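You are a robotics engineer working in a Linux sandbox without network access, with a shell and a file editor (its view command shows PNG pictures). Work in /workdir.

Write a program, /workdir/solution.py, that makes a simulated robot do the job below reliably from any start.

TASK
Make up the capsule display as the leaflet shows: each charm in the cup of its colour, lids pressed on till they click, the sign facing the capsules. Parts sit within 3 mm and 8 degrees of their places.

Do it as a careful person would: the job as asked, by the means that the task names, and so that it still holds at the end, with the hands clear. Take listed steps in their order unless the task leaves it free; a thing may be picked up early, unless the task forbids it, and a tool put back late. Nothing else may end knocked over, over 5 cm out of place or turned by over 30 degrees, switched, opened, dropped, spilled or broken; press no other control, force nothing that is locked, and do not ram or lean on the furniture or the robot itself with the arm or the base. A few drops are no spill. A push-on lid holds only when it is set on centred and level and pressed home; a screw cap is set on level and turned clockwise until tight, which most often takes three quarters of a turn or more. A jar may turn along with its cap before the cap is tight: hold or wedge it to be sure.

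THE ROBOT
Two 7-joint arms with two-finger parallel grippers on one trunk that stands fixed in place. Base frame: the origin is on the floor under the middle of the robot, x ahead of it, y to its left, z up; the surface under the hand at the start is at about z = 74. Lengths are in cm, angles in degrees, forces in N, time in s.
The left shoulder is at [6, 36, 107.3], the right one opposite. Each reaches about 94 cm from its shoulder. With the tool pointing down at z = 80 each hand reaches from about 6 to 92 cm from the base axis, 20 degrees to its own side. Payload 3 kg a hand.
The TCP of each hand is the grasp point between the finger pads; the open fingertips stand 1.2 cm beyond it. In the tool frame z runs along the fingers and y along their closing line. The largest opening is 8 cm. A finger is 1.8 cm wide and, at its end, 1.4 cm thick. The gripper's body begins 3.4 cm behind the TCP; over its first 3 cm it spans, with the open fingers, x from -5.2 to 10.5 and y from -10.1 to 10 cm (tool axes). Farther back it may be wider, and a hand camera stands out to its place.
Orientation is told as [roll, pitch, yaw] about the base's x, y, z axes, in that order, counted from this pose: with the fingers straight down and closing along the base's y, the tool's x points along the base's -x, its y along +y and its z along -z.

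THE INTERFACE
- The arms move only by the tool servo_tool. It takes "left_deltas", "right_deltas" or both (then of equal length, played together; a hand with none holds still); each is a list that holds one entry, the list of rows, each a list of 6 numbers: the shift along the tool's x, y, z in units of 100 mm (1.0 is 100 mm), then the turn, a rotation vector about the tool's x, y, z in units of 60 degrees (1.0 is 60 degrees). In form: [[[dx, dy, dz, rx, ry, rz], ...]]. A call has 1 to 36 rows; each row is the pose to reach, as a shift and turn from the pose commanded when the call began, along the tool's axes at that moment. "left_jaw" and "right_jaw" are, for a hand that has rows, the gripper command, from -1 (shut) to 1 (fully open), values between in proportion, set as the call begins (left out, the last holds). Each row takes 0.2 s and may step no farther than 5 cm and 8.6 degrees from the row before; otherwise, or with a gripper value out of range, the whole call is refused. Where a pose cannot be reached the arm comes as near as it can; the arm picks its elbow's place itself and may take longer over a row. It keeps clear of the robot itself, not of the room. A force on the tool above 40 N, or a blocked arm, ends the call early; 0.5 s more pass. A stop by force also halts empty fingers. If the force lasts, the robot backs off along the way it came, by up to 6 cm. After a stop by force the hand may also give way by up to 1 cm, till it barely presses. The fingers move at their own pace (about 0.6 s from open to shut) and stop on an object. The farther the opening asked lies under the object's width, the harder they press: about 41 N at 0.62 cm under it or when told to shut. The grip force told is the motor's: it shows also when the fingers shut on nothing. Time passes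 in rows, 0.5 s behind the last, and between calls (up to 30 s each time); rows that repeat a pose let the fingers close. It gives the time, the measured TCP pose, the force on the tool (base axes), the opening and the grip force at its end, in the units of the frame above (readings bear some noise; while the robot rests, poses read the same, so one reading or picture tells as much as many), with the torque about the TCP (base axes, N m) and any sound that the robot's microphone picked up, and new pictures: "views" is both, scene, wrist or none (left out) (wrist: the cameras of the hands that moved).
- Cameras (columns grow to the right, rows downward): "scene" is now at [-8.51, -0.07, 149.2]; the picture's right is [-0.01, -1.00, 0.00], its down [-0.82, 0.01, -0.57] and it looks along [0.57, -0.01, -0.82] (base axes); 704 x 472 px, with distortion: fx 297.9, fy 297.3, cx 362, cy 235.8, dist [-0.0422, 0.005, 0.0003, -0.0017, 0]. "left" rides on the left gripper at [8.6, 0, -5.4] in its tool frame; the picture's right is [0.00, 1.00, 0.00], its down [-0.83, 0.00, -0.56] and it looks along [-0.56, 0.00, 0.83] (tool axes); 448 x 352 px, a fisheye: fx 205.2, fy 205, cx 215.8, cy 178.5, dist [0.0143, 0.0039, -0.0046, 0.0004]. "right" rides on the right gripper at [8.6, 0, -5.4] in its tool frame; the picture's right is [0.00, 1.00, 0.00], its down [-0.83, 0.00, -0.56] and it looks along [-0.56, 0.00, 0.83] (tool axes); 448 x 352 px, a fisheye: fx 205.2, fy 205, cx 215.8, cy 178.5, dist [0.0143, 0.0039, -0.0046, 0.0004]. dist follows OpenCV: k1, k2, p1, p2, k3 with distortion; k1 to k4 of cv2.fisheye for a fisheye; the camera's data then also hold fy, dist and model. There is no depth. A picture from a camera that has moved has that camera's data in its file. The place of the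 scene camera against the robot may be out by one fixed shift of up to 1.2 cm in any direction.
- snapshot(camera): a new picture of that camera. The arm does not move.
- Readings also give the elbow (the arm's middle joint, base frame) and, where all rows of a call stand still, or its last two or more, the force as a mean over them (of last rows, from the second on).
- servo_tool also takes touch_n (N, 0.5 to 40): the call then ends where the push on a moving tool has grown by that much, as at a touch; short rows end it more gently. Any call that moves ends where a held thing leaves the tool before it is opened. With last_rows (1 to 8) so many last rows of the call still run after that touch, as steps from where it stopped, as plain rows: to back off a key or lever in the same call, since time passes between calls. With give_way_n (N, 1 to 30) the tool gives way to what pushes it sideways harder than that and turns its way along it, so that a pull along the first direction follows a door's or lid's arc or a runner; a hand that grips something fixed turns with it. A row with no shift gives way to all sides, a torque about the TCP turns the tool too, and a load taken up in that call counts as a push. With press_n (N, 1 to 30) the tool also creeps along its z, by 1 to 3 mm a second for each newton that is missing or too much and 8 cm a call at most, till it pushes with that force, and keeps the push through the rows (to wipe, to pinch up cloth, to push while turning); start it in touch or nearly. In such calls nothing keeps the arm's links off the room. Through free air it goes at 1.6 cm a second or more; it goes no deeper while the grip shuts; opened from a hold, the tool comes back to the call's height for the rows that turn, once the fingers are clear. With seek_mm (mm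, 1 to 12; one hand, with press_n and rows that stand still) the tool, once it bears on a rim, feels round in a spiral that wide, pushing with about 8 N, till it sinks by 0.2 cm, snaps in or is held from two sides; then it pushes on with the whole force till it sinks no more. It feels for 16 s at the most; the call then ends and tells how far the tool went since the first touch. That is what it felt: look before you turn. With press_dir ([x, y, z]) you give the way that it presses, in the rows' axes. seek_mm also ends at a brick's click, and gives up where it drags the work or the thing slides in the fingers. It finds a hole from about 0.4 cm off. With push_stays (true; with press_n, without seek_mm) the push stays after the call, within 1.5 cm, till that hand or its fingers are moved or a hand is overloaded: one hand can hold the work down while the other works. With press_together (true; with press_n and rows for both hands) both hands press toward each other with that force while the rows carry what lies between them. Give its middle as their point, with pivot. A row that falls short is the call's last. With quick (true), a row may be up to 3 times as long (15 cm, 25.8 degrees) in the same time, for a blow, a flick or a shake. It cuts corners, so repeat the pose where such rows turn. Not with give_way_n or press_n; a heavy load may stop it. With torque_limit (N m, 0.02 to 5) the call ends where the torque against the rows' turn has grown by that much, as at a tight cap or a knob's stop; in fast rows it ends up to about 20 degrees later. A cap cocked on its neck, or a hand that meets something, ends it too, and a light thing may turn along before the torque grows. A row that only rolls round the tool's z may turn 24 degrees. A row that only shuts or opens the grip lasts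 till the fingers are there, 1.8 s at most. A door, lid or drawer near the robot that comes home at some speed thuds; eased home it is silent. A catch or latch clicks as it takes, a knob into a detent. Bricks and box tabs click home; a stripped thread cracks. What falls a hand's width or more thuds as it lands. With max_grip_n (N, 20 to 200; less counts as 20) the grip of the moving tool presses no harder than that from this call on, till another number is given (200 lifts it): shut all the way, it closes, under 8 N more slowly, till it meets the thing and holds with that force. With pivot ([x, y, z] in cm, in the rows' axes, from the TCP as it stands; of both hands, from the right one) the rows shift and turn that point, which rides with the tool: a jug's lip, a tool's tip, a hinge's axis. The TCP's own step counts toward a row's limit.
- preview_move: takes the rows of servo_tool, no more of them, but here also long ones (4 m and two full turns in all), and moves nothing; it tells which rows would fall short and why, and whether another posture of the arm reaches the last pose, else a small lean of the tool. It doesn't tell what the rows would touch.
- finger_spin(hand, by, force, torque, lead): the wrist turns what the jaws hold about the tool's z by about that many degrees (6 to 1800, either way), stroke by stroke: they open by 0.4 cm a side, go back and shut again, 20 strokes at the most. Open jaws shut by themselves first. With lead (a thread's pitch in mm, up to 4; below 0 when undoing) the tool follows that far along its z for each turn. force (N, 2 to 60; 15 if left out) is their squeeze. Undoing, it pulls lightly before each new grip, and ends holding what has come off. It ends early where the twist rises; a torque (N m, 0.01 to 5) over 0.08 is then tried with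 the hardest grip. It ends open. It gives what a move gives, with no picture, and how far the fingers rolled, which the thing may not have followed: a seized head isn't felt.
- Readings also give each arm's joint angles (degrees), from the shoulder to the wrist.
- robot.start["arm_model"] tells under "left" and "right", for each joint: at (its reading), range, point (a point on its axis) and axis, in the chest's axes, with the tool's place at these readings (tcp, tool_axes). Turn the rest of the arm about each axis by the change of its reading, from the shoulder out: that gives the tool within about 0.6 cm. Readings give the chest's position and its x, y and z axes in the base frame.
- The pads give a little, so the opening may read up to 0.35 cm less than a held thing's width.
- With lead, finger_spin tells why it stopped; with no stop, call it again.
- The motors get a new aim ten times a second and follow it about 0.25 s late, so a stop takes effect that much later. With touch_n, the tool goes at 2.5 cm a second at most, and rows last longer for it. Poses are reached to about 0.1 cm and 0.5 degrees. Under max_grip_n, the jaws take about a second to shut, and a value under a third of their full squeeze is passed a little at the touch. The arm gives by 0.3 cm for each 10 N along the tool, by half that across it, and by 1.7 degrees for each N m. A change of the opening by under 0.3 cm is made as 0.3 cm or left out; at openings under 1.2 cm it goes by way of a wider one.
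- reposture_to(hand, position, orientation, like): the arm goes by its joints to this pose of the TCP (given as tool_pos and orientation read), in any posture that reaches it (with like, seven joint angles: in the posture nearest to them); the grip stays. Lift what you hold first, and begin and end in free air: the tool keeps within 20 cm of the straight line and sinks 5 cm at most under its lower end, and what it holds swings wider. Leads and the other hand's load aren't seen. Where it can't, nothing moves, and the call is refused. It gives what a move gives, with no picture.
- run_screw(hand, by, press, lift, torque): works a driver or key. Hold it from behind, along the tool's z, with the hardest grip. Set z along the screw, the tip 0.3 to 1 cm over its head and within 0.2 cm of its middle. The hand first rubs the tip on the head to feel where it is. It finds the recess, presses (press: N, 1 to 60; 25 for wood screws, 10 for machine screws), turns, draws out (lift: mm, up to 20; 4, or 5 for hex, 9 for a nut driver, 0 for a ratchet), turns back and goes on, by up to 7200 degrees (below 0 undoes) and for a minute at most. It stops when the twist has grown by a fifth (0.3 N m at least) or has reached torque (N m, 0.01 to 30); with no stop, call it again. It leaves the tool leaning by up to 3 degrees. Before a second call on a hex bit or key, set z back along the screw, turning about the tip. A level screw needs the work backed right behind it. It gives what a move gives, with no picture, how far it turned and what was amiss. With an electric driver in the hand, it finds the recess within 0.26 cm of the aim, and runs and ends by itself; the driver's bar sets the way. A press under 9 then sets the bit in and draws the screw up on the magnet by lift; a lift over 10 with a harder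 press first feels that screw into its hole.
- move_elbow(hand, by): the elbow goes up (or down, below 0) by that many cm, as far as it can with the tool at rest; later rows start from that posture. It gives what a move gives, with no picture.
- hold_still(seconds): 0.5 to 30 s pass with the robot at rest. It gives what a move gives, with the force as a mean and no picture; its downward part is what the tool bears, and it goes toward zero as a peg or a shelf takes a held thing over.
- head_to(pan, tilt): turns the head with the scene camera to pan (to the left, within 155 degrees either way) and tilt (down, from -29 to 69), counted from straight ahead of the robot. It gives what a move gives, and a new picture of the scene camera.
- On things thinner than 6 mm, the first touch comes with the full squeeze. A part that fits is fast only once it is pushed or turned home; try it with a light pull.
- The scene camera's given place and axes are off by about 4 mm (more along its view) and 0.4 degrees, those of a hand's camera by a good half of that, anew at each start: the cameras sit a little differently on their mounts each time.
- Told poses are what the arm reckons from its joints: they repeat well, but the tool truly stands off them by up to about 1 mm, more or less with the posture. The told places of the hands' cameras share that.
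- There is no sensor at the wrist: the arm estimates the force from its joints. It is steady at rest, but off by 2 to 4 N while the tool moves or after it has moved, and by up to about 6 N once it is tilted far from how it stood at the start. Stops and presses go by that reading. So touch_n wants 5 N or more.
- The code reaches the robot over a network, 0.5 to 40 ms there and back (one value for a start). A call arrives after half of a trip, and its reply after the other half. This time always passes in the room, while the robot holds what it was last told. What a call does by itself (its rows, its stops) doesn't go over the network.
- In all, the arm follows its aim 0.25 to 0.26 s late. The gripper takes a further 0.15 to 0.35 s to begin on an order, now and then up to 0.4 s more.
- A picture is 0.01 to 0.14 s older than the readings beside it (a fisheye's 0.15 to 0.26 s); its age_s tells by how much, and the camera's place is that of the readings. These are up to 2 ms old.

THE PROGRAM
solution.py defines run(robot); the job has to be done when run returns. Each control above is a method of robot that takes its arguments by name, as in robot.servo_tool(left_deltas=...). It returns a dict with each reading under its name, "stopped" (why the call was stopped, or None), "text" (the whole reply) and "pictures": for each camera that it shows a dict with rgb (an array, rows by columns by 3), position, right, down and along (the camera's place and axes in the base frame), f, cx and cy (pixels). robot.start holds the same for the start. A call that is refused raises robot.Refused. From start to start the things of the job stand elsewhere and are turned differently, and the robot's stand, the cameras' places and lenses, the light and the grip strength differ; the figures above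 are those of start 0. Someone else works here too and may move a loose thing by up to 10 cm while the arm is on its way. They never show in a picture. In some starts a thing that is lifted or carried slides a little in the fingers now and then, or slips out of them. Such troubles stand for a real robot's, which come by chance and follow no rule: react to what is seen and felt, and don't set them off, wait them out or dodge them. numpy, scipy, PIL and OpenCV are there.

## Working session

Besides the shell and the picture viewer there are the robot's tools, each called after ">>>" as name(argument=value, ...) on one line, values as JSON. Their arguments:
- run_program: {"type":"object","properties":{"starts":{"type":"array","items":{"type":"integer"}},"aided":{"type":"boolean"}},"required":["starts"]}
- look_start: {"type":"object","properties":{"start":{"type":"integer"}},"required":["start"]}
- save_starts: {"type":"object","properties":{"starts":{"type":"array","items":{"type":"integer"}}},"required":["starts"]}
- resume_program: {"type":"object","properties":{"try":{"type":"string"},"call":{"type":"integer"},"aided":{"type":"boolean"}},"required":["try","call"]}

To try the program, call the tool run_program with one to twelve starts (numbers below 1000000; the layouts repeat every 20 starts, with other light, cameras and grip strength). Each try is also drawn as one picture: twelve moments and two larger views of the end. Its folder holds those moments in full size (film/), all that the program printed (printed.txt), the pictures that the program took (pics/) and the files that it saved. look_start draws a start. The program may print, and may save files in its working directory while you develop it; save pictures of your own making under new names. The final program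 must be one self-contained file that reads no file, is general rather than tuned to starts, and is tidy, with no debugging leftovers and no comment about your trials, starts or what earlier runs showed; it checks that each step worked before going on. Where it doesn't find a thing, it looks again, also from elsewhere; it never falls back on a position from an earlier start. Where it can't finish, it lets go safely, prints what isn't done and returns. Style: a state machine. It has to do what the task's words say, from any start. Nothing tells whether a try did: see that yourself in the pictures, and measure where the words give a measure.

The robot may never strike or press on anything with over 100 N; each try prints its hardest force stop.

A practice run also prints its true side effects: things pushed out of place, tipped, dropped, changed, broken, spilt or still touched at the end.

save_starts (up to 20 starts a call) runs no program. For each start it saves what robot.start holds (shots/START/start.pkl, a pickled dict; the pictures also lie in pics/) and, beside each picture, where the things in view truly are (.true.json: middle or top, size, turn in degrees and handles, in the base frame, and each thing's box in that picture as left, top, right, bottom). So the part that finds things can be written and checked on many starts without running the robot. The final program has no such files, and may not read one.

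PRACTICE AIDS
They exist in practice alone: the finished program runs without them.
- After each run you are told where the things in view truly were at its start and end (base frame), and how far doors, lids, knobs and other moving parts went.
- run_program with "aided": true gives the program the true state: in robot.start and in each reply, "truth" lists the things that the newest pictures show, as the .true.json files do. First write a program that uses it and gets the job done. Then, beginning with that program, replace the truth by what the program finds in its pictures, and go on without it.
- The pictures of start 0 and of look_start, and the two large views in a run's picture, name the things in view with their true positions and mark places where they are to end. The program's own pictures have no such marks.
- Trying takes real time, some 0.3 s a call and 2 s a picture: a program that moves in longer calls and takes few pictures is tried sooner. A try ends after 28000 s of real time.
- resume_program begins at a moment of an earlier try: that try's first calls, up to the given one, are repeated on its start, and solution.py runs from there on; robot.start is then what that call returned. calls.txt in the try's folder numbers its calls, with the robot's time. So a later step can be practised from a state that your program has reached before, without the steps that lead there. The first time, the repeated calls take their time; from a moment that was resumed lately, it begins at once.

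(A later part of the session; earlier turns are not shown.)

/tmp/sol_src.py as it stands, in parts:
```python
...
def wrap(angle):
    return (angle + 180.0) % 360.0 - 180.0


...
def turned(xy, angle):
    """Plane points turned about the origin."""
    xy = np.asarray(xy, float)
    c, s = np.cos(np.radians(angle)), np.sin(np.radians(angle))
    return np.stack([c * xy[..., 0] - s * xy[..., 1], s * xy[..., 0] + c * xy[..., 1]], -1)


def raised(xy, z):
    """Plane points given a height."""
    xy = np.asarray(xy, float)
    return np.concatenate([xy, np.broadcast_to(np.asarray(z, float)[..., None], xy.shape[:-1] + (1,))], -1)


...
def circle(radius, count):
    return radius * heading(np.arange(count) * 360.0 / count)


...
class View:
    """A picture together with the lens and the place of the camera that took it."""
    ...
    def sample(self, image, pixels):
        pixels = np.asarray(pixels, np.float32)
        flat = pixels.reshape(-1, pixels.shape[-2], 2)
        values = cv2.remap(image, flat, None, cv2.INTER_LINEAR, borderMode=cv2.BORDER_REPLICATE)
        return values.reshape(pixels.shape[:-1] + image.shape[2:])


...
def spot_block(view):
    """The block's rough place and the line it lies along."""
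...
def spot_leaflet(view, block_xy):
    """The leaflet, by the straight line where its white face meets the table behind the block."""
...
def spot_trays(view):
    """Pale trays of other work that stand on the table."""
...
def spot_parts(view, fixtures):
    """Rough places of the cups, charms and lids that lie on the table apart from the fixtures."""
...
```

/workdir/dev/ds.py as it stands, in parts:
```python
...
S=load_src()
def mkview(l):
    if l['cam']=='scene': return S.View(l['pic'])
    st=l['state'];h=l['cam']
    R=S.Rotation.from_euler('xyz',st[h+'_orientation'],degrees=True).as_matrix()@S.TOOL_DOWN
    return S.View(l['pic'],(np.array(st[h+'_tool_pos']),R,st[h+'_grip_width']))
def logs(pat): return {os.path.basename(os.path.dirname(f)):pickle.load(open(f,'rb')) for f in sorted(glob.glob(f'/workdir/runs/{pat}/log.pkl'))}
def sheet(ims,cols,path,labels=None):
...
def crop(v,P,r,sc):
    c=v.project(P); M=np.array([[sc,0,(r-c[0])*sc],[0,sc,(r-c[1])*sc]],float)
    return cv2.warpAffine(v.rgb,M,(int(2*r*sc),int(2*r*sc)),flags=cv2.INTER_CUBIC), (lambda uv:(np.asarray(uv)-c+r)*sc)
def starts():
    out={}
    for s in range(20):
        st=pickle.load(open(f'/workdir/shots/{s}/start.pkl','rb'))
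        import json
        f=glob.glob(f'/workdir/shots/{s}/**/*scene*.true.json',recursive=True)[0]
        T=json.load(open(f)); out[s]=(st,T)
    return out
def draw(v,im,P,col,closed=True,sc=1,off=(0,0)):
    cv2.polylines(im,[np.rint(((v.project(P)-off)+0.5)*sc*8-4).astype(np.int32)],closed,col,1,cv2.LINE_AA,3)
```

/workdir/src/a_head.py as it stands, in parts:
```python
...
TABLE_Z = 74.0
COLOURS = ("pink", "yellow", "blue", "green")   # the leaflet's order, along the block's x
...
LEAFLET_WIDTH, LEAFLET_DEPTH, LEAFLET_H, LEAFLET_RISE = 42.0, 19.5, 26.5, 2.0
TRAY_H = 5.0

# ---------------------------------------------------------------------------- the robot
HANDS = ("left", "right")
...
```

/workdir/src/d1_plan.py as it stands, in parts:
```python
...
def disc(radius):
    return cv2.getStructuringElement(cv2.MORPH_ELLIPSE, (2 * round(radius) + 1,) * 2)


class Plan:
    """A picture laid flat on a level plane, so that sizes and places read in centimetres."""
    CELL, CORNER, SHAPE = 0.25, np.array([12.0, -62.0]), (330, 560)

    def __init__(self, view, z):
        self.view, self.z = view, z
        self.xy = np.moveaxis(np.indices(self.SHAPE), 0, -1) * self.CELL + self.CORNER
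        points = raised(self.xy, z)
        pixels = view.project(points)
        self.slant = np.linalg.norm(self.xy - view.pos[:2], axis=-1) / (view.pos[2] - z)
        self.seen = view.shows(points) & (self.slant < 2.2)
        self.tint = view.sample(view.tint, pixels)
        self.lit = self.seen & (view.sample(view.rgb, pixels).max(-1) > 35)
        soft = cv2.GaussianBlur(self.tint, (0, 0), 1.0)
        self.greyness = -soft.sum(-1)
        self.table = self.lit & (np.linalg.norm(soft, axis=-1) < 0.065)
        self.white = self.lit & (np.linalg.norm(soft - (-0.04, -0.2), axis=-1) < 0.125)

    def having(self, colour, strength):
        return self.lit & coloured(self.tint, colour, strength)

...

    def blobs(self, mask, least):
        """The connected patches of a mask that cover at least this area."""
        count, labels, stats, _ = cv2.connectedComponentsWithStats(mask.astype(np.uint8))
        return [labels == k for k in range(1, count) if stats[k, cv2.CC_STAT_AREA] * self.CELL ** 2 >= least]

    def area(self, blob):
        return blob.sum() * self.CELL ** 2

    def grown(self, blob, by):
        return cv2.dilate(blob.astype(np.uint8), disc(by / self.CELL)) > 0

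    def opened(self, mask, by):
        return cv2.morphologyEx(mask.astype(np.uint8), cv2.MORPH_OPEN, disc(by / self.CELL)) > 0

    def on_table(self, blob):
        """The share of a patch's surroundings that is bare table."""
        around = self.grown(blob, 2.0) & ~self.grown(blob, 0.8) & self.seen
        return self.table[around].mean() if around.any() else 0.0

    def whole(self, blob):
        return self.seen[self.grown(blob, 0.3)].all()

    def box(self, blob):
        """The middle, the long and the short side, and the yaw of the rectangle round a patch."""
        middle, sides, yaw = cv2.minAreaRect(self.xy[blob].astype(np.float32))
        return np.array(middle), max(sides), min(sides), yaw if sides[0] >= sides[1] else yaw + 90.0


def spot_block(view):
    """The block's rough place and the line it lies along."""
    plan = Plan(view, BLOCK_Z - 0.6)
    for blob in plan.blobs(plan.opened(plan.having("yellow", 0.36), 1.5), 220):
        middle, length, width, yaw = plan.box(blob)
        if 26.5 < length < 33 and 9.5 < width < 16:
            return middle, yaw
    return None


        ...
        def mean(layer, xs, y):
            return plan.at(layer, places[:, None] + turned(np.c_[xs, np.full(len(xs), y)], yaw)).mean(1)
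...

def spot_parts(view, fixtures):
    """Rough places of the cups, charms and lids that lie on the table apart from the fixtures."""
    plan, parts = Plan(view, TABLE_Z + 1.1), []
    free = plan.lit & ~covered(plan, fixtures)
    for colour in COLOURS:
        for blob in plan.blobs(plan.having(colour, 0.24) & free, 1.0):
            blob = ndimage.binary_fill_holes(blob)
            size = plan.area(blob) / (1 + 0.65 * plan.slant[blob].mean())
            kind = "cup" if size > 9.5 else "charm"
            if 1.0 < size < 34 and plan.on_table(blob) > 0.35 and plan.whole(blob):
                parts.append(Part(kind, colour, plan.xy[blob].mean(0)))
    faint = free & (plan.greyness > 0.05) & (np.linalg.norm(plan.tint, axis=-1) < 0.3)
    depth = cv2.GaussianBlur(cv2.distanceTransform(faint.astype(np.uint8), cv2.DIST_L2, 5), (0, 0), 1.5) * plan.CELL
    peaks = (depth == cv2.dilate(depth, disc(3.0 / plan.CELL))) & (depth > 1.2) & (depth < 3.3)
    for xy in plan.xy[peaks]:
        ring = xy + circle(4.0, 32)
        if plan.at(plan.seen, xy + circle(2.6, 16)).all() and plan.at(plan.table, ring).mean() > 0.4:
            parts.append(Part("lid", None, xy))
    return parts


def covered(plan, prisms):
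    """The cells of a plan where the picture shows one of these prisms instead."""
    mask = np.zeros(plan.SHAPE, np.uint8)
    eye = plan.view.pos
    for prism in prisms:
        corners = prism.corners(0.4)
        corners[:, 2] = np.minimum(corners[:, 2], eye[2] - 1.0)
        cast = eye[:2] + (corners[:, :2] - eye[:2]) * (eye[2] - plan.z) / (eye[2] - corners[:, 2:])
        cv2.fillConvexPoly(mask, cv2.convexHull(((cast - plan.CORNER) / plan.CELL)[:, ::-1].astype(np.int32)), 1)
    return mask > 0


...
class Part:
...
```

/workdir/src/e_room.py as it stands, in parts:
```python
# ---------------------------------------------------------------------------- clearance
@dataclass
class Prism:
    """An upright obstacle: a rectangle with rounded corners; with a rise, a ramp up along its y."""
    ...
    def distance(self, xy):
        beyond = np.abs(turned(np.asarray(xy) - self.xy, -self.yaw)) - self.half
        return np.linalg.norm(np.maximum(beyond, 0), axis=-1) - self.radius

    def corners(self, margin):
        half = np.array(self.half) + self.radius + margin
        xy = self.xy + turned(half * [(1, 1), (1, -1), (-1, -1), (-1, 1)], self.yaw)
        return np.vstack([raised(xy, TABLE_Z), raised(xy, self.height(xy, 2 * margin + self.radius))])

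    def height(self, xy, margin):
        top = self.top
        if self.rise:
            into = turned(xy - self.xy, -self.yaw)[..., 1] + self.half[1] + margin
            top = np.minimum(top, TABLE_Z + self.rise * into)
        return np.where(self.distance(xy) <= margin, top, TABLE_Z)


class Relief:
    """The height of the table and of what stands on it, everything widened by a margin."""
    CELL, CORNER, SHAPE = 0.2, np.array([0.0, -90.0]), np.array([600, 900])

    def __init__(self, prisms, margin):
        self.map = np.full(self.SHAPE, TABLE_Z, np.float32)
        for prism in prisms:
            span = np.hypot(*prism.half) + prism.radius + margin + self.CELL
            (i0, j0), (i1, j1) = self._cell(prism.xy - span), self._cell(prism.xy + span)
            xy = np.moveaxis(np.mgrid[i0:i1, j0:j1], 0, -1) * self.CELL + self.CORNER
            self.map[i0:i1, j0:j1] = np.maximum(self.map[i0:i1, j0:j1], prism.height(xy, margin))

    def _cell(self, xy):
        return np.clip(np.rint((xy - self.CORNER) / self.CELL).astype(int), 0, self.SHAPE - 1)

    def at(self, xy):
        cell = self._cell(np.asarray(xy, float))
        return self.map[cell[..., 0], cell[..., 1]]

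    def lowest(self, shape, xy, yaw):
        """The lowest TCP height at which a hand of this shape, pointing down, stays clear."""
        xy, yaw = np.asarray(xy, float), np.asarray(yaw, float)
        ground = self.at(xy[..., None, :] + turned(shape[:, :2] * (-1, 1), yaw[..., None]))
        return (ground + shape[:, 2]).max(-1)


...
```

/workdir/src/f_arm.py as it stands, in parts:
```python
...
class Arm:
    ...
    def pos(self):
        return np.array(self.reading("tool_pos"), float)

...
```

```bash
cd /workdir && cat > dev/t_spot.py <<'E'
import sys; sys.path.insert(0,'/workdir/dev')
from ds import *
L=logs('00[78]_start*'); ST=starts()
cases=[(k,mkview(v[0]),v[0]['truth']) for k,v in L.items()]+[(s,S.View(st['pictures']['scene']),T['things']) for s,(st,T) in ST.items()]
CH={'heart':'pink','star':'yellow','dice':'blue','bear':'green'}
ims=[]
for k,v,T in cases:
    t0=time.time()
    b=S.spot_block(v); tb=[t for t in T if 'block' in t['name']]
    if b is None: print(k,'NO BLOCK'); continue
    lf=S.spot_leaflet(v,b[0]); tr=S.spot_trays(v)
    fx=[S.Prism(b[0],S.BLOCK_Z,b[1],S.BLOCK_HALF)]+tr+([lf] if lf else [])
    ts=[t for t in T if t['name']=='capsule sign']
    if ts: fx+=[S.Prism(np.array(ts[0]['centre'][:2]),76.2,ts[0]['yaw'],S.REST_HALF),S.Prism(np.array(ts[0]['centre'][:2]),83.1,ts[0]['yaw'],S.SIGN_HALF)]
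    parts=S.spot_parts(v,fx); dt=time.time()-t0
    TT=[t for t in T if t['name'] in('capsule cup','capsule lid') or 'charm' in t['name']]
    miss=[];err=[];used=set()
    for t in TT:
        kind='cup' if 'cup' in t['name'] else 'lid' if 'lid' in t['name'] else 'charm'
        c=[(np.linalg.norm(p.xy-t['centre'][:2]),i) for i,p in enumerate(parts) if p.kind==kind and (kind!='charm' or p.colour==CH[t['name'].split()[0]])]
        if c and min(c)[0]<2.8: err.append(min(c)[0]); used.add(min(c)[1])
        else: miss.append((t['name'],t['centre'][:2]))
    fp=[(p.kind,p.colour,p.xy.round().tolist()) for i,p in enumerate(parts) if i not in used]
    print(k,'blk',(b[0]-tb[0]['centre'][:2]).round(1),round(S.wrap(2*(b[1]-tb[0]['yaw']))/2,1),'lf',lf is not None,'tr',len(tr),'err %.1f'%max(err),'miss',miss,'FP',fp,'%.1fs'%dt)
    im=v.rgb.copy()
    for f in fx: c=f.corners(0); draw(v,im,c[:4],(255,0,0)); draw(v,im,c[4:],(255,255,0))
    for p in parts: draw(v,im,S.raised(p.xy+S.circle(2.6 if p.kind!='charm' else 1.6,16),75),(0,0,0) if p.kind=='lid' else (255,255,255))
    ims.append(im[60:340,60:620])
sheet(ims[:9],3,'/workdir/v/a.png')
E
python dev/t_spot.py
```

```text
007_start25 NO BLOCK
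008_start18 blk [-0.4  1.2] -0.8 lf True tr 1 err 1.4 miss [] FP [('charm', 'yellow', [71.0, 61.0]), ('cup', 'blue', [68.0, 58.0]), ('lid', None, [37.0, -22.0]), ('lid', None, [70.0, 78.0]), ('lid', None, [86.0, 78.0]), ('lid', None, [87.0, 41.0])] 2.4s
008_start36 blk [-0.1  0.6] 0.4 lf True tr 2 err 0.9 miss [] FP [('charm', 'yellow', [55.0, 76.0]), ('charm', 'yellow', [64.0, 6.0]), ('cup', 'blue', [52.0, 73.0])] 0.8s
008_start43 blk [-0.4 -1.1] 0.4 lf True tr 1 err 1.1 miss [] FP [('charm', 'yellow', [65.0, 64.0]), ('cup', 'blue', [62.0, 61.0]), ('lid', None, [33.0, -6.0]), ('lid', None, [81.0, 44.0])] 1.2s
008_start51 blk [-0.8 -0.1] 0.0 lf True tr 1 err 1.6 miss [] FP [('charm', 'yellow', [49.0, 74.0]), ('cup', 'blue', [47.0, 71.0]), ('lid', None, [66.0, 54.0]), ('lid', None, [94.0, -21.0]), ('lid', None, [94.0, 46.0]), ('lid', None, [94.0, 46.0]), ('lid', None, [94.0, 46.0])] 1.1s
008_start64 blk [ 0.5 -0.4] 0.9 lf True tr 1 err 1.1 miss [('capsule lid', [55.4, -34.9])] FP [('charm', 'yellow', [51.0, 70.0]), ('charm', 'yellow', [57.0, 4.0]), ('cup', 'blue', [48.0, 67.0]), ('lid', None, [68.0, 50.0]), ('lid', None, [68.0, 60.0])] 1.1s
008_start9 blk [0.  0.6] 0.0 lf True tr 1 err 1.2 miss [] FP [('charm', 'yellow', [51.0, 76.0]), ('charm', 'yellow', [57.0, 15.0]), ('cup', 'blue', [48.0, 73.0]), ('lid', None, [67.0, 60.0]), ('lid', None, [68.0, 55.0])] 0.8s
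0 blk [-0.5  0.1] 0.0 lf True tr 0 err 0.5 miss [] FP [('cup', 'yellow', [41.0, 53.0]), ('cup', 'blue', [48.0, 75.0]), ('lid', None, [67.0, 59.0])] 1.0s
1 blk [ 0.2 -0.8] 0.2 lf True tr 1 err 1.3 miss [] FP [('charm', 'yellow', [50.0, 74.0]), ('cup', 'blue', [48.0, 71.0]), ('lid', None, [19.0, 16.0]), ('lid', None, [66.0, 55.0])] 0.8s
2 blk [-0.1 -0. ] 0.8 lf True tr 2 err 0.7 miss [] FP [('charm', 'yellow', [55.0, 75.0]), ('cup', 'blue', [53.0, 72.0])] 0.8s
3 blk [-0.6  0.1] -0.5 lf True tr 1 err 1.2 miss [] FP [('charm', 'yellow', [66.0, 66.0]), ('charm', 'yellow', [76.0, -5.0]), ('cup', 'blue', [63.0, 63.0]), ('lid', None, [82.0, 46.0])] 0.7s
4 blk [-0.9  0.1] 0.6 lf True tr 2 err 1.1 miss [('capsule lid', [55.4, -34.9])] FP [('charm', 'yellow', [49.0, 71.0]), ('cup', 'blue', [47.0, 67.0]), ('lid', None, [18.0, 25.0]), ('lid', None, [66.0, 60.0]), ('lid', None, [66.0, 50.0])] 0.7s
5 NO BLOCK
6 blk [-1.2  0.2] 1.3 lf True tr 1 err 1.3 miss [] FP [('charm', 'pink', [51.0, 77.0]), ('charm', 'yellow', [59.0, 60.0]), ('cup', 'blue', [57.0, 57.0]), ('lid', None, [57.0, 78.0]), ('lid', None, [75.0, 40.0])] 0.8s
7 NO BLOCK
8 blk [ 0.8 -1.4] 2.0 lf True tr 1 err 2.2 miss [] FP [('charm', 'yellow', [51.0, 69.0]), ('charm', 'yellow', [59.0, 6.0]), ('cup', 'blue', [48.0, 66.0]), ('lid', None, [68.0, 48.0])] 0.9s
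9 blk [0.  0.7] 0.0 lf True tr 1 err 1.3 miss [] FP [('charm', 'yellow', [51.0, 76.0]), ('charm', 'yellow', [57.0, 15.0]), ('cup', 'blue', [48.0, 73.0]), ('lid', None, [18.0, -8.0]), ('lid', None, [67.0, 60.0]), ('lid', None, [68.0, 55.0]), ('lid', None, [68.0, 66.0])] 0.7s
10 blk [0.3 0.9] -0.6 lf True tr 1 err 1.7 miss [] FP [('charm', 'yellow', [51.0, 67.0]), ('cup', 'blue', [48.0, 64.0]), ('lid', None, [68.0, 46.0])] 0.8s
11 blk [-0.6  0.9] 0.0 lf True tr 1 err 1.1 miss [] FP [('charm', 'yellow', [50.0, 76.0]), ('cup', 'blue', [47.0, 72.0]), ('lid', None, [66.0, 66.0])] 1.0s
12 blk [0.5 0.3] 0.0 lf True tr 1 err 1.7 miss [] FP [('charm', 'yellow', [61.0, 61.0]), ('charm', 'yellow', [68.0, -18.0]), ('cup', 'blue', [58.0, 58.0]), ('lid', None, [76.0, 78.0]), ('lid', None, [77.0, 41.0])] 0.8s
13 blk [-0.3  0.4] -0.4 lf True tr 1 err 0.9 miss [] FP [('charm', 'yellow', [50.0, 70.0]), ('cup', 'blue', [48.0, 67.0]), ('lid', None, [18.0, 6.0]), ('lid', None, [18.0, 14.0])] 0.8s
14 blk [-1.   0.8] 0.0 lf True tr 2 err 1.5 miss [] FP [] 0.7s
15 blk [0.7 0.6] -0.0 lf True tr 1 err 1.5 miss [] FP [('cup', 'blue', [49.0, 76.0]), ('lid', None, [67.0, 70.0]), ('lid', None, [68.0, 60.0])] 0.8s
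16 blk [-0.9 -0.1] 0.2 lf True tr 2 err 0.9 miss [('dice charm', [64.1, -14.9])] FP [('charm', 'yellow', [54.0, 76.0]), ('charm', 'yellow', [63.0, 2.0]), ('cup', 'blue', [52.0, 72.0])] 0.8s
17 blk [0.2 0.6] -0.7 lf True tr 1 err 1.6 miss [] FP [('charm', 'yellow', [56.0, 72.0]), ('charm', 'yellow', [64.0, -1.0]), ('cup', 'blue', [53.0, 69.0])] 0.7s
18 blk [-0.4  1.3] -0.8 lf True tr 1 err 1.6 miss [] FP [('charm', 'yellow', [71.0, 61.0]), ('cup', 'blue', [68.0, 58.0]), ('lid', None, [37.0, -24.0]), ('lid', None, [69.0, 78.0]), ('lid', None, [86.0, 78.0])] 0.9s
19 blk [-1.1  0. ] -1.0 lf True tr 1 err 1.0 miss [] FP [('charm', 'yellow', [60.0, 70.0]), ('charm', 'yellow', [68.0, -9.0]), ('cup', 'blue', [57.0, 67.0]), ('lid', None, [76.0, 50.0])] 0.8s
```

View /workdir/v/a.png

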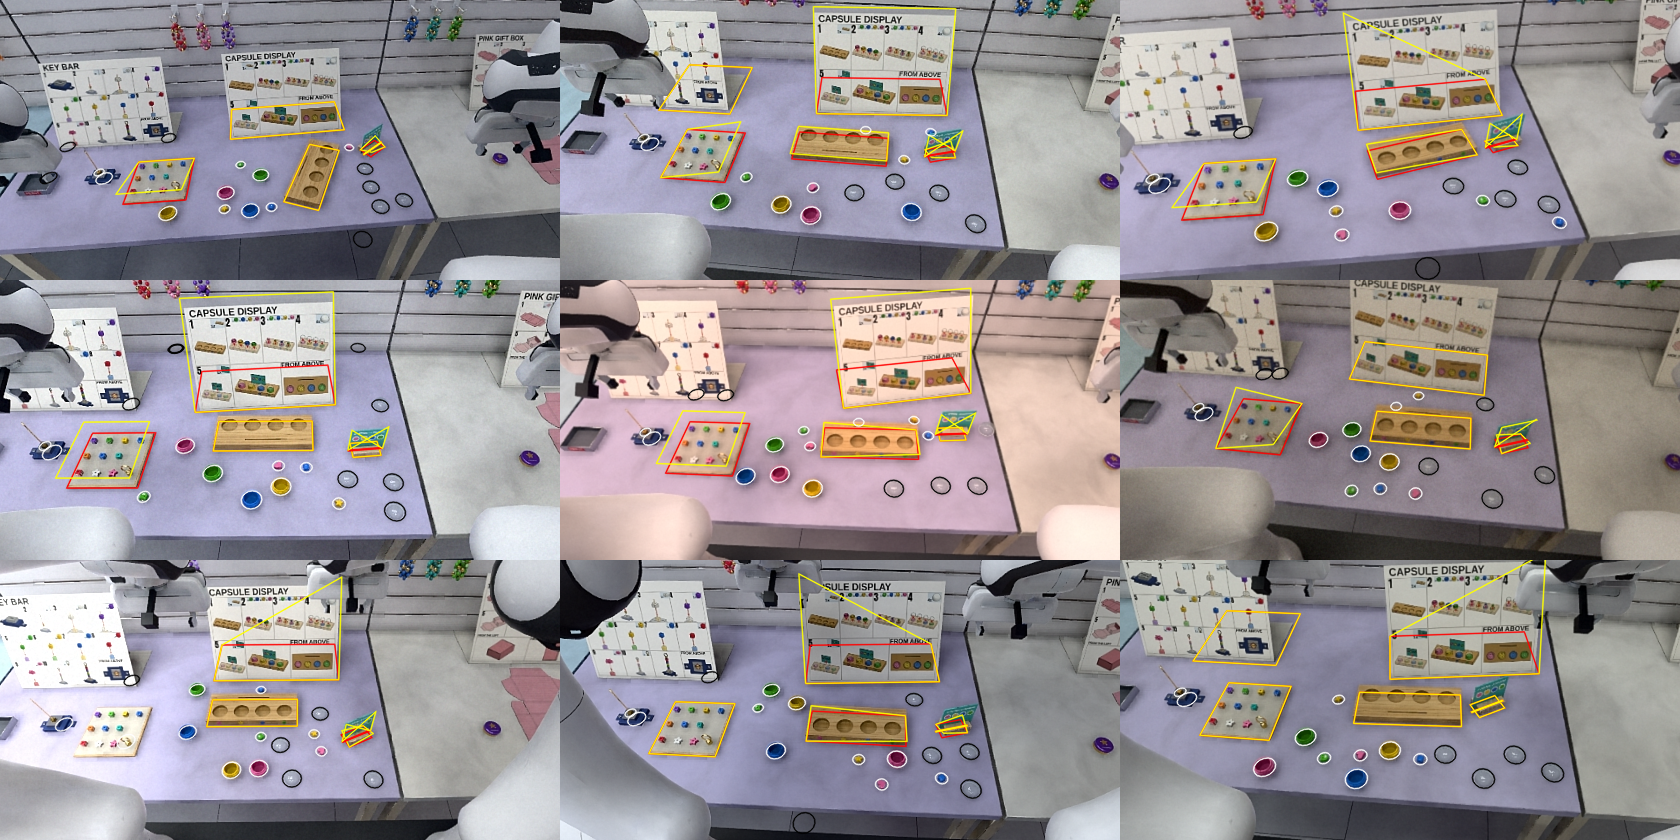

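```bash
cd /workdir && python - <<'E'
s=open('/workdir/src/e_room.py').read()
a=s.index('    def corners'); b=s.index('class Relief')
s=s[:a]+'''    def corners(self, margin):
        half = np.array(self.half) + self.radius + margin
        xy = self.xy + turned(half * [(1, 1), (1, -1), (-1, -1), (-1, 1)], self.yaw)
        return np.vstack([raised(xy, TABLE_Z), raised(xy, self._top(xy, margin))])

    def height(self, xy, margin):
        return np.where(self.distance(xy) <= margin, self._top(xy, margin), TABLE_Z)

    def _top(self, xy, margin):
        into = turned(xy - self.xy, -self.yaw)[..., 1] + self.half[1] + margin
        return np.minimum(self.top, TABLE_Z + self.rise * into) if self.rise else self.top


'''+s[b:]
open('/workdir/src/e_room.py','w').write(s)
s=open('/workdir/src/d1_plan.py').read()
s=s.replace('''    CELL, CORNER, SHAPE = 0.25, np.array([12.0, -62.0]), (330, 560)

    def __init__(self, view, z):
        self.view, self.z = view, z
        self.xy = np.moveaxis(np.indices(self.SHAPE), 0, -1) * self.CELL + self.CORNER
''','''    CELL, SLANT = 0.25, 2.2

    def __init__(self, view, z):
        self.view, self.z = view, z
        span = self.SLANT * (view.pos[2] - z)
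        self.corner, far = np.clip([view.pos[:2] - span, view.pos[:2] + span], *WORK_AREA)
        self.shape = tuple(np.maximum((far - self.corner) / self.CELL, 8).astype(int))
        self.xy = np.moveaxis(np.indices(self.shape), 0, -1) * self.CELL + self.corner
''').replace("self.slant < 2.2","self.slant < self.SLANT").replace("self.CORNER","self.corner").replace("self.SHAPE","self.shape").replace("plan.CORNER","plan.corner").replace("plan.SHAPE","plan.shape")
s=s.replace('''        self.lit = self.seen & (view.sample(view.rgb, pixels).max(-1) > 35)
''','''        self.light = view.sample(view.rgb, pixels).max(-1).astype(np.float32)
        self.lit = self.seen & (self.light > 35)
''')
s=s.replace('''    for blob in plan.blobs(plan.opened(plan.having("yellow", 0.36), 1.5), 220):
''','''    wood = ndimage.binary_fill_holes(plan.having("yellow", 0.36))
    for blob in plan.blobs(plan.opened(wood, 4.0), 220):
''')
a=s.index('def spot_parts'); b=s.index('def covered')
s=s[:a]+'''def spot_sign(view, fixtures):
    """The sign's rough place and line: the upright card whose outline best covers a teal patch."""
    plan = Plan(view, TABLE_Z + 5.5)
    teal = plan.having("teal", 0.3) & ~covered(plan, [p for p in fixtures if p.rise])
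    patches = [b & teal for b in plan.blobs(plan.grown(teal, 0.8), 15)]
    patches = [b for b in patches if plan.area(b) > 5 and plan.on_table(plan.grown(b, 0.8)) > 0.25]
    if not patches:
        return None
    patch = max(patches, key=plan.area)
    face = np.zeros(plan.shape, np.uint8)
    cv2.fillConvexPoly(face, cv2.convexHull(np.argwhere(patch)[:, ::-1].astype(np.int32)), 1)
    best = 0.0, None
    for yaw in range(-180, 0, 4):
        xy = plan.xy[face > 0].mean(0)
        for _ in range(3):
            card = plan.cast(raised(xy + turned([(-5, 0), (5, 0)] * 2, yaw), TABLE_Z + np.repeat([1.6, 9.1], 2)))
            xy = xy + 0.9 * (plan.xy[face > 0].mean(0) - plan.xy[card].mean(0)) if card.any() else xy
        overlap = (card & (face > 0)).sum() / (card | (face > 0)).sum()
        if overlap > best[0]:
            best = overlap, Part("sign", "teal", xy, yaw)
    return best[1] if best[0] > 0.55 else None


def spot_parts(view, fixtures):
    """Rough places of the cups, charms and lids that lie on the table apart from the fixtures."""
    plan, parts = Plan(view, TABLE_Z + 1.1), []
    free = plan.lit & ~covered(plan, fixtures)
    for colour in COLOURS:
        for blob in plan.blobs(plan.having(colour, 0.24) & free, 1.0):
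            blob = ndimage.binary_fill_holes(blob)
            size = plan.area(blob) / (1 + 0.65 * plan.slant[blob].mean())
            if 1.0 < size < 34 and plan.box(blob)[2] > 1.0 and plan.on_table(blob) > 0.35 and plan.whole(blob):
                parts.append(Part("cup" if size > 9.5 else "charm", colour, plan.xy[blob].mean(0)))
    return parts + spot_lids(plan, free)


def spot_lids(plan, free):
    """Clear lids show as discs a little greyer and no darker than the table round them."""
    faint = free & (plan.greyness > 0.035) & (np.linalg.norm(plan.tint, axis=-1) < 0.3)
    cells = cv2.erode(faint.astype(np.uint8), disc(1.1 / plan.CELL)) > 0
    cells &= plan.grown(plan.table, 3.0)
    xy = plan.xy[cells][:, None]
    inside, ring = xy + np.vstack([circle(0.8, 6), circle(1.8, 12)]), xy + circle(3.4, 24)
    around = np.percentile(np.abs(plan.at(plan.greyness, ring)), 55, axis=1) if len(xy) else np.zeros(0)
    within = np.sort(plan.at(plan.greyness, inside), 1)[:, :9].mean(1)
    light = np.median(plan.at(plan.light, inside), 1) / np.median(plan.at(plan.light, ring) + 1, 1)
    score = (within - around) * (around < 0.04) * (light > 0.97) * (light < 1.3) * plan.at(plan.seen, inside).all(1)
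    lids = []
    while len(score) and score.max() > 0.025:
        best = xy[score.argmax(), 0]
        near = np.linalg.norm(xy[:, 0] - best, axis=1)
        good = (near < 2.0) & (score > 0.6 * score.max())
        lids.append(Part("lid", None, xy[good, 0].mean(0), score.max()))
        score[near < 4.2] = 0
    return lids


'''+s[b:]
a=s.index('def covered'); b=s.index('@dataclass')
s=s[:a]+'''def covered(plan, prisms):
    """The cells of a plan where the picture shows one of these prisms instead."""
    return np.any([plan.cast(p.corners(0.4)) for p in prisms] + [np.zeros(plan.shape, bool)], 0)


'''+s[b:]
s=s.replace('''    def blobs(self''','''    def cast(self, corners):
        """The cells hidden behind the convex solid with these corners."""
        eye, mask = self.view.pos, np.zeros(self.shape, np.uint8)
        xy = eye[:2] + (corners[:, :2] - eye[:2]) * (eye[2] - self.z) / np.maximum(eye[2] - corners[:, 2:], 1.0)
        cv2.fillConvexPoly(mask, cv2.convexHull(np.rint((xy - self.corner) / self.CELL)[:, ::-1].astype(np.int32)), 1)
        return mask > 0

    def blobs(self''')
open('/workdir/src/d1_plan.py','w').write(s)
h=open('/workdir/src/a_head.py').read()
h=h.replace("TRAY_H = 5.0\n","TRAY_H = 5.0\nWORK_AREA = ((15.0, -62.0), (95.0, 72.0))\n")
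open('/workdir/src/a_head.py','w').write(h)
t=open('/workdir/dev/t_spot.py').read()
t=t.replace("""    if ts: fx+=[S.Prism(np.array(ts[0]['centre'][:2]),76.2,ts[0]['yaw'],S.REST_HALF),S.Prism(np.array(ts[0]['centre'][:2]),83.1,ts[0]['yaw'],S.SIGN_HALF)]
""","""    sg=S.spot_sign(v,fx)
    if sg: fx+=[S.Prism(sg.xy,76.2,sg.yaw,S.REST_HALF),S.Prism(sg.xy,83.1,sg.yaw,S.SIGN_HALF)]
    sge=((sg.xy-ts[0]['centre'][:2]).round(1),sg.yaw-ts[0]['yaw']) if sg and ts else None
""").replace("'lf',lf","'sg',sge,'lf',lf").replace("parts=S.spot_parts(v,fx);","parts=[p for p in S.spot_parts(v,fx) if np.linalg.norm(p.xy-b[0])<54];").replace("p.xy.round().tolist())","p.xy.round().tolist(),round(float(p.yaw),3))").replace("'miss',miss","'lidmin %.3f'%min([1]+[p.yaw for i,p in enumerate(parts) if i in used and p.kind=='lid']),'miss',miss")
open('/workdir/dev/t_spot.py','w').write(t)
E
python dev/t_spot.py
```

```text
007_start25 blk [-0.7 -1.3] 1.5 sg (array([-0.6, -1.1]), 2.0) lf True tr 1 err 2.2 lidmin 0.028 miss [('capsule lid', [41.3, -20.6])] FP [('lid', None, [70.0, 43.0], 0.129)] 4.8s
008_start18 blk [-0.4  1.2] -0.8 sg (array([0.2, 1.1]), 2.0) lf True tr 1 err 2.4 lidmin 0.049 miss [('capsule lid', [64.0, -30.2]), ('capsule lid', [55.8, -30.2]), ('capsule lid', [47.7, -31.4])] FP [('lid', None, [37.0, -7.0], 0.033), ('lid', None, [55.0, -27.0], 0.027)] 3.5s
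008_start36 blk [-0.2  0.6] 0.3 sg (array([0.3, 0.3]), 1.0) lf True tr 2 err 1.9 lidmin 0.029 miss [('capsule lid', [40.1, 6.9]), ('capsule lid', [33.1, -25.1]), ('capsule lid', [44.5, -4.0])] FP [] 1.3s
008_start43 blk [-0.4 -1.1] 0.4 sg (array([ 0.1, -0.7]), 2.0) lf True tr 1 err 1.1 lidmin 0.031 miss [('capsule lid', [55.4, -13.5])] FP [('lid', None, [80.0, 43.0], 0.075)] 1.7s
008_start51 blk [-0.9 -0.1] 0.0 sg (array([-0.6,  0.3]), 1.0) lf True tr 1 err 0.7 lidmin 1.000 miss [('capsule lid', [28.6, -23.5]), ('capsule lid', [66.2, -25.3]), ('capsule lid', [38.3, -12.2]), ('capsule lid', [37.1, -24.4])] FP [('lid', None, [65.0, 53.0], 0.09), ('lid', None, [81.0, 53.0], 0.082), ('lid', None, [64.0, -24.0], 0.032)] 1.3s
008_start64 blk [ 0.5 -0.4] 1.0 sg (array([ 1. , -0.3]), 1.0) lf True tr 1 err 1.1 lidmin 0.031 miss [('capsule lid', [34.8, -18.5])] FP [('lid', None, [66.0, 49.0], 0.068)] 1.4s
008_start9 blk [0.  0.6] 0.0 sg (array([0.2, 0.7]), 2.0) lf True tr 1 err 2.5 lidmin 0.034 miss [] FP [('lid', None, [66.0, 54.0], 0.076)] 1.3s
0 blk [-0.5 -0.1] 0.0 sg (array([-0. ,  0.2]), 1.0) lf True tr 0 err 1.7 lidmin 0.028 miss [] FP [('cup', 'yellow', [41.0, 53.0], 0.0), ('lid', None, [65.0, 58.0], 0.076)] 1.7s
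1 blk [ 0.1 -0.8] 0.1 sg (array([ 0.5, -0.7]), -2.0) lf True tr 1 err 1.3 lidmin 0.081 miss [] FP [('lid', None, [18.0, -19.0], 0.106), ('lid', None, [66.0, 53.0], 0.089)] 1.6s
2 blk [-0.1 -0. ] 0.5 sg (array([0.3, 0.1]), 0.0) lf True tr 2 err 1.4 lidmin 0.035 miss [('capsule lid', [34.2, -10.1])] FP [] 1.8s
3 blk [-0.6  0.1] -0.5 sg (array([-0.5,  0.2]), -2.0) lf True tr 1 err 1.2 lidmin 0.080 miss [] FP [('lid', None, [81.0, 44.0], 0.063)] 2.1s
4 blk [-1.   0.2] 0.0 sg (array([-0.6,  0.3]), 1.0) lf True tr 2 err 1.7 lidmin 0.031 miss [('capsule lid', [34.8, -18.5])] FP [('lid', None, [65.0, 49.0], 0.072)] 1.1s
5 blk [-0.5 -0.3] 0.8 sg (array([-0.3, -0.3]), 2.0) lf True tr 1 err 1.5 lidmin 0.027 miss [('capsule lid', [41.3, -20.6])] FP [('lid', None, [70.0, 44.0], 0.069)] 2.0s
6 blk [-1.3  0.2] 0.8 sg (array([-1.1,  0.6]), 1.0) lf True tr 1 err 1.3 lidmin 0.074 miss [] FP [('lid', None, [74.0, 39.0], 0.138)] 1.3s
7 blk [ 1.5 -0.1] 0.0 sg (array([ 1.7, -0.3]), -1.0) lf True tr 1 err 2.5 lidmin 0.031 miss [('capsule lid', [45.9, -0.2])] FP [('lid', None, [77.0, 39.0], 0.134)] 1.7s
8 blk [ 0.8 -1.4] 2.0 sg (array([ 1.3, -1.6]), 0.0) lf True tr 1 err 1.9 lidmin 0.042 miss [('capsule lid', [35.2, -20.2]), ('capsule lid', [38.6, -28.2])] FP [('lid', None, [66.0, 48.0], 0.09)] 1.4s
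9 blk [0.  0.6] 0.0 sg (array([0.2, 0.7]), 2.0) lf True tr 1 err 2.2 lidmin 0.036 miss [] FP [('lid', None, [66.0, 54.0], 0.072)] 1.3s
10 blk [0.3 0.9] -0.6 sg (array([0.3, 1. ]), -2.0) lf True tr 1 err 2.3 lidmin 0.031 miss [('capsule lid', [32.6, -3.8])] FP [('lid', None, [66.0, 45.0], 0.089), ('lid', None, [85.0, -34.0], 0.027)] 1.3s
11 blk [-0.6  0.9] 0.0 sg (array([-0.5,  1.1]), 1.0) lf True tr 1 err 2.6 lidmin 0.030 miss [('capsule lid', [28.6, -23.5])] FP [('lid', None, [81.0, 54.0], 0.078), ('lid', None, [65.0, 54.0], 0.077)] 1.1s
12 blk [0.5 0.3] 2.2 sg (array([0.9, 0.1]), 2.0) lf True tr 1 err 1.6 lidmin 0.048 miss [] FP [('lid', None, [76.0, 40.0], 0.065)] 3.5s
13 blk [-0.1  0.2] -1.0 sg (array([-0. ,  0.7]), -2.0) lf True tr 1 err 1.4 lidmin 0.082 miss [] FP [('lid', None, [66.0, 49.0], 0.129)] 1.3s
14 blk [-1.   0.8] 0.3 sg (array([-1.1,  0.9]), 2.0) lf True tr 2 err 1.8 lidmin 0.085 miss [] FP [] 1.0s
15 blk [0.7 0.6] 0.3 sg (array([1. , 0.6]), 0.0) lf True tr 1 err 2.5 lidmin 0.028 miss [] FP [('lid', None, [66.0, 59.0], 0.073)] 1.1s
16 blk [-0.9 -0.1] 0.0 sg (array([-0.6, -0.3]), 1.0) lf True tr 1 err 1.9 lidmin 0.027 miss [('capsule lid', [40.1, 6.9]), ('capsule lid', [44.5, -4.0])] FP [('lid', None, [86.0, 53.0], 0.08), ('lid', None, [70.0, 54.0], 0.062), ('lid', None, [69.0, 60.0], 0.027)] 1.0s
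17 blk [0.2 0.6] -0.6 sg (array([0.3, 0.4]), 0.0) lf True tr 1 err 1.6 lidmin 0.084 miss [] FP [('lid', None, [72.0, 51.0], 0.104)] 1.2s
18 blk [-0.4  1.3] -0.8 sg (array([0.1, 1.1]), -2.0) lf True tr 1 err 1.9 lidmin 0.057 miss [] FP [] 2.4s
19 blk [-1.1  0. ] -1.0 sg (array([-0.9,  0.3]), 0.0) lf True tr 1 err 1.3 lidmin 0.070 miss [] FP [('lid', None, [75.0, 49.0], 0.087)] 1.0s
```

```bash
cd /workdir && sed -i 's/(light > 0.97) \* (light < 1.3)/(light > 0.8) * (light < 1.25)/' src/d1_plan.py && python dev/t_spot.py | sed 's/blk.*lidmin//'
```

```text
007_start25  0.087 miss [] FP [('lid', None, [70.0, 43.0], 0.123)] 2.5s
008_start18  0.059 miss [] FP [('lid', None, [37.0, -7.0], 0.033)] 2.5s
008_start36  0.076 miss [] FP [] 1.1s
008_start43  0.086 miss [] FP [('lid', None, [80.0, 43.0], 0.075)] 1.5s
008_start51  0.075 miss [] FP [('lid', None, [65.0, 53.0], 0.09), ('lid', None, [81.0, 53.0], 0.082)] 1.5s
008_start64  0.068 miss [] FP [('lid', None, [66.0, 48.0], 0.068)] 1.6s
008_start9  0.077 miss [] FP [('lid', None, [66.0, 54.0], 0.076)] 1.2s
0  0.078 miss [] FP [('cup', 'yellow', [41.0, 53.0], 0.0), ('lid', None, [65.0, 58.0], 0.076), ('lid', None, [81.0, 58.0], 0.07), ('lid', None, [53.0, 50.0], 0.068)] 1.5s
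1  0.089 miss [] FP [('lid', None, [18.0, -19.0], 0.106), ('lid', None, [66.0, 53.0], 0.089)] 0.9s
2  0.084 miss [] FP [] 0.9s
3  0.082 miss [] FP [('lid', None, [81.0, 44.0], 0.063)] 1.0s
4  0.074 miss [] FP [('lid', None, [65.0, 49.0], 0.072)] 1.0s
5  0.078 miss [] FP [('lid', None, [70.0, 43.0], 0.077)] 1.0s
6  0.076 miss [] FP [('lid', None, [74.0, 39.0], 0.138)] 1.1s
7  0.079 miss [] FP [('lid', None, [77.0, 39.0], 0.134)] 1.1s
8  0.080 miss [] FP [('lid', None, [67.0, 47.0], 0.09)] 1.0s
9  0.080 miss [] FP [('lid', None, [66.0, 54.0], 0.072)] 0.9s
10  0.084 miss [] FP [('lid', None, [66.0, 45.0], 0.089), ('lid', None, [85.0, -34.0], 0.03)] 1.1s
11  0.076 miss [] FP [('lid', None, [81.0, 54.0], 0.078), ('lid', None, [65.0, 54.0], 0.077)] 1.0s
12  0.060 miss [] FP [('lid', None, [76.0, 40.0], 0.065)] 1.3s
13  0.083 miss [] FP [('lid', None, [66.0, 49.0], 0.129)] 0.9s
14  0.087 miss [] FP [] 0.9s
15  0.077 miss [] FP [('lid', None, [66.0, 59.0], 0.073)] 0.9s
16  0.076 miss [] FP [('lid', None, [86.0, 53.0], 0.08), ('lid', None, [70.0, 53.0], 0.077), ('lid', None, [69.0, 60.0], 0.027)] 0.9s
17  0.088 miss [] FP [('lid', None, [72.0, 50.0], 0.104)] 0.9s
18  0.068 miss [] FP [] 1.1s
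19  0.084 miss [] FP [('lid', None, [75.0, 49.0], 0.087)] 1.0s
```

```bash
cd /workdir && cat > /tmp/a.py <<'E'
import sys; sys.path.insert(0,'/workdir/dev')
from ds import *
L=logs('00[78]_start*')
ims=[]
for k in list(L)[:6]:
    ls=[l for l in L[k] if 'lid' in l['tag']]
    for l in ls[:2]:
        v=mkview(l); c,_=crop(v,np.r_[l['thing']['centre'][:2],75],62,2.4); ims.append(c.astype(float)*150/np.median(c))
sheet(ims[0::2]+ims[1::2],6,'/workdir/v/a.png')
ims=[]
for n in('star','dice','bear','heart'):
  for k in list(L):
    for l in L[k]:
        if l['tag']=='nadir %s charm'%n:
            v=mkview(l); c,_=crop(v,np.r_[l['thing']['centre'][:2],75],36,3.5); ims.append(c.astype(float)*170/np.median(c))
sheet(ims,7,'/workdir/v/b.png')
E
python /tmp/a.py
```

```text
(no output)
```

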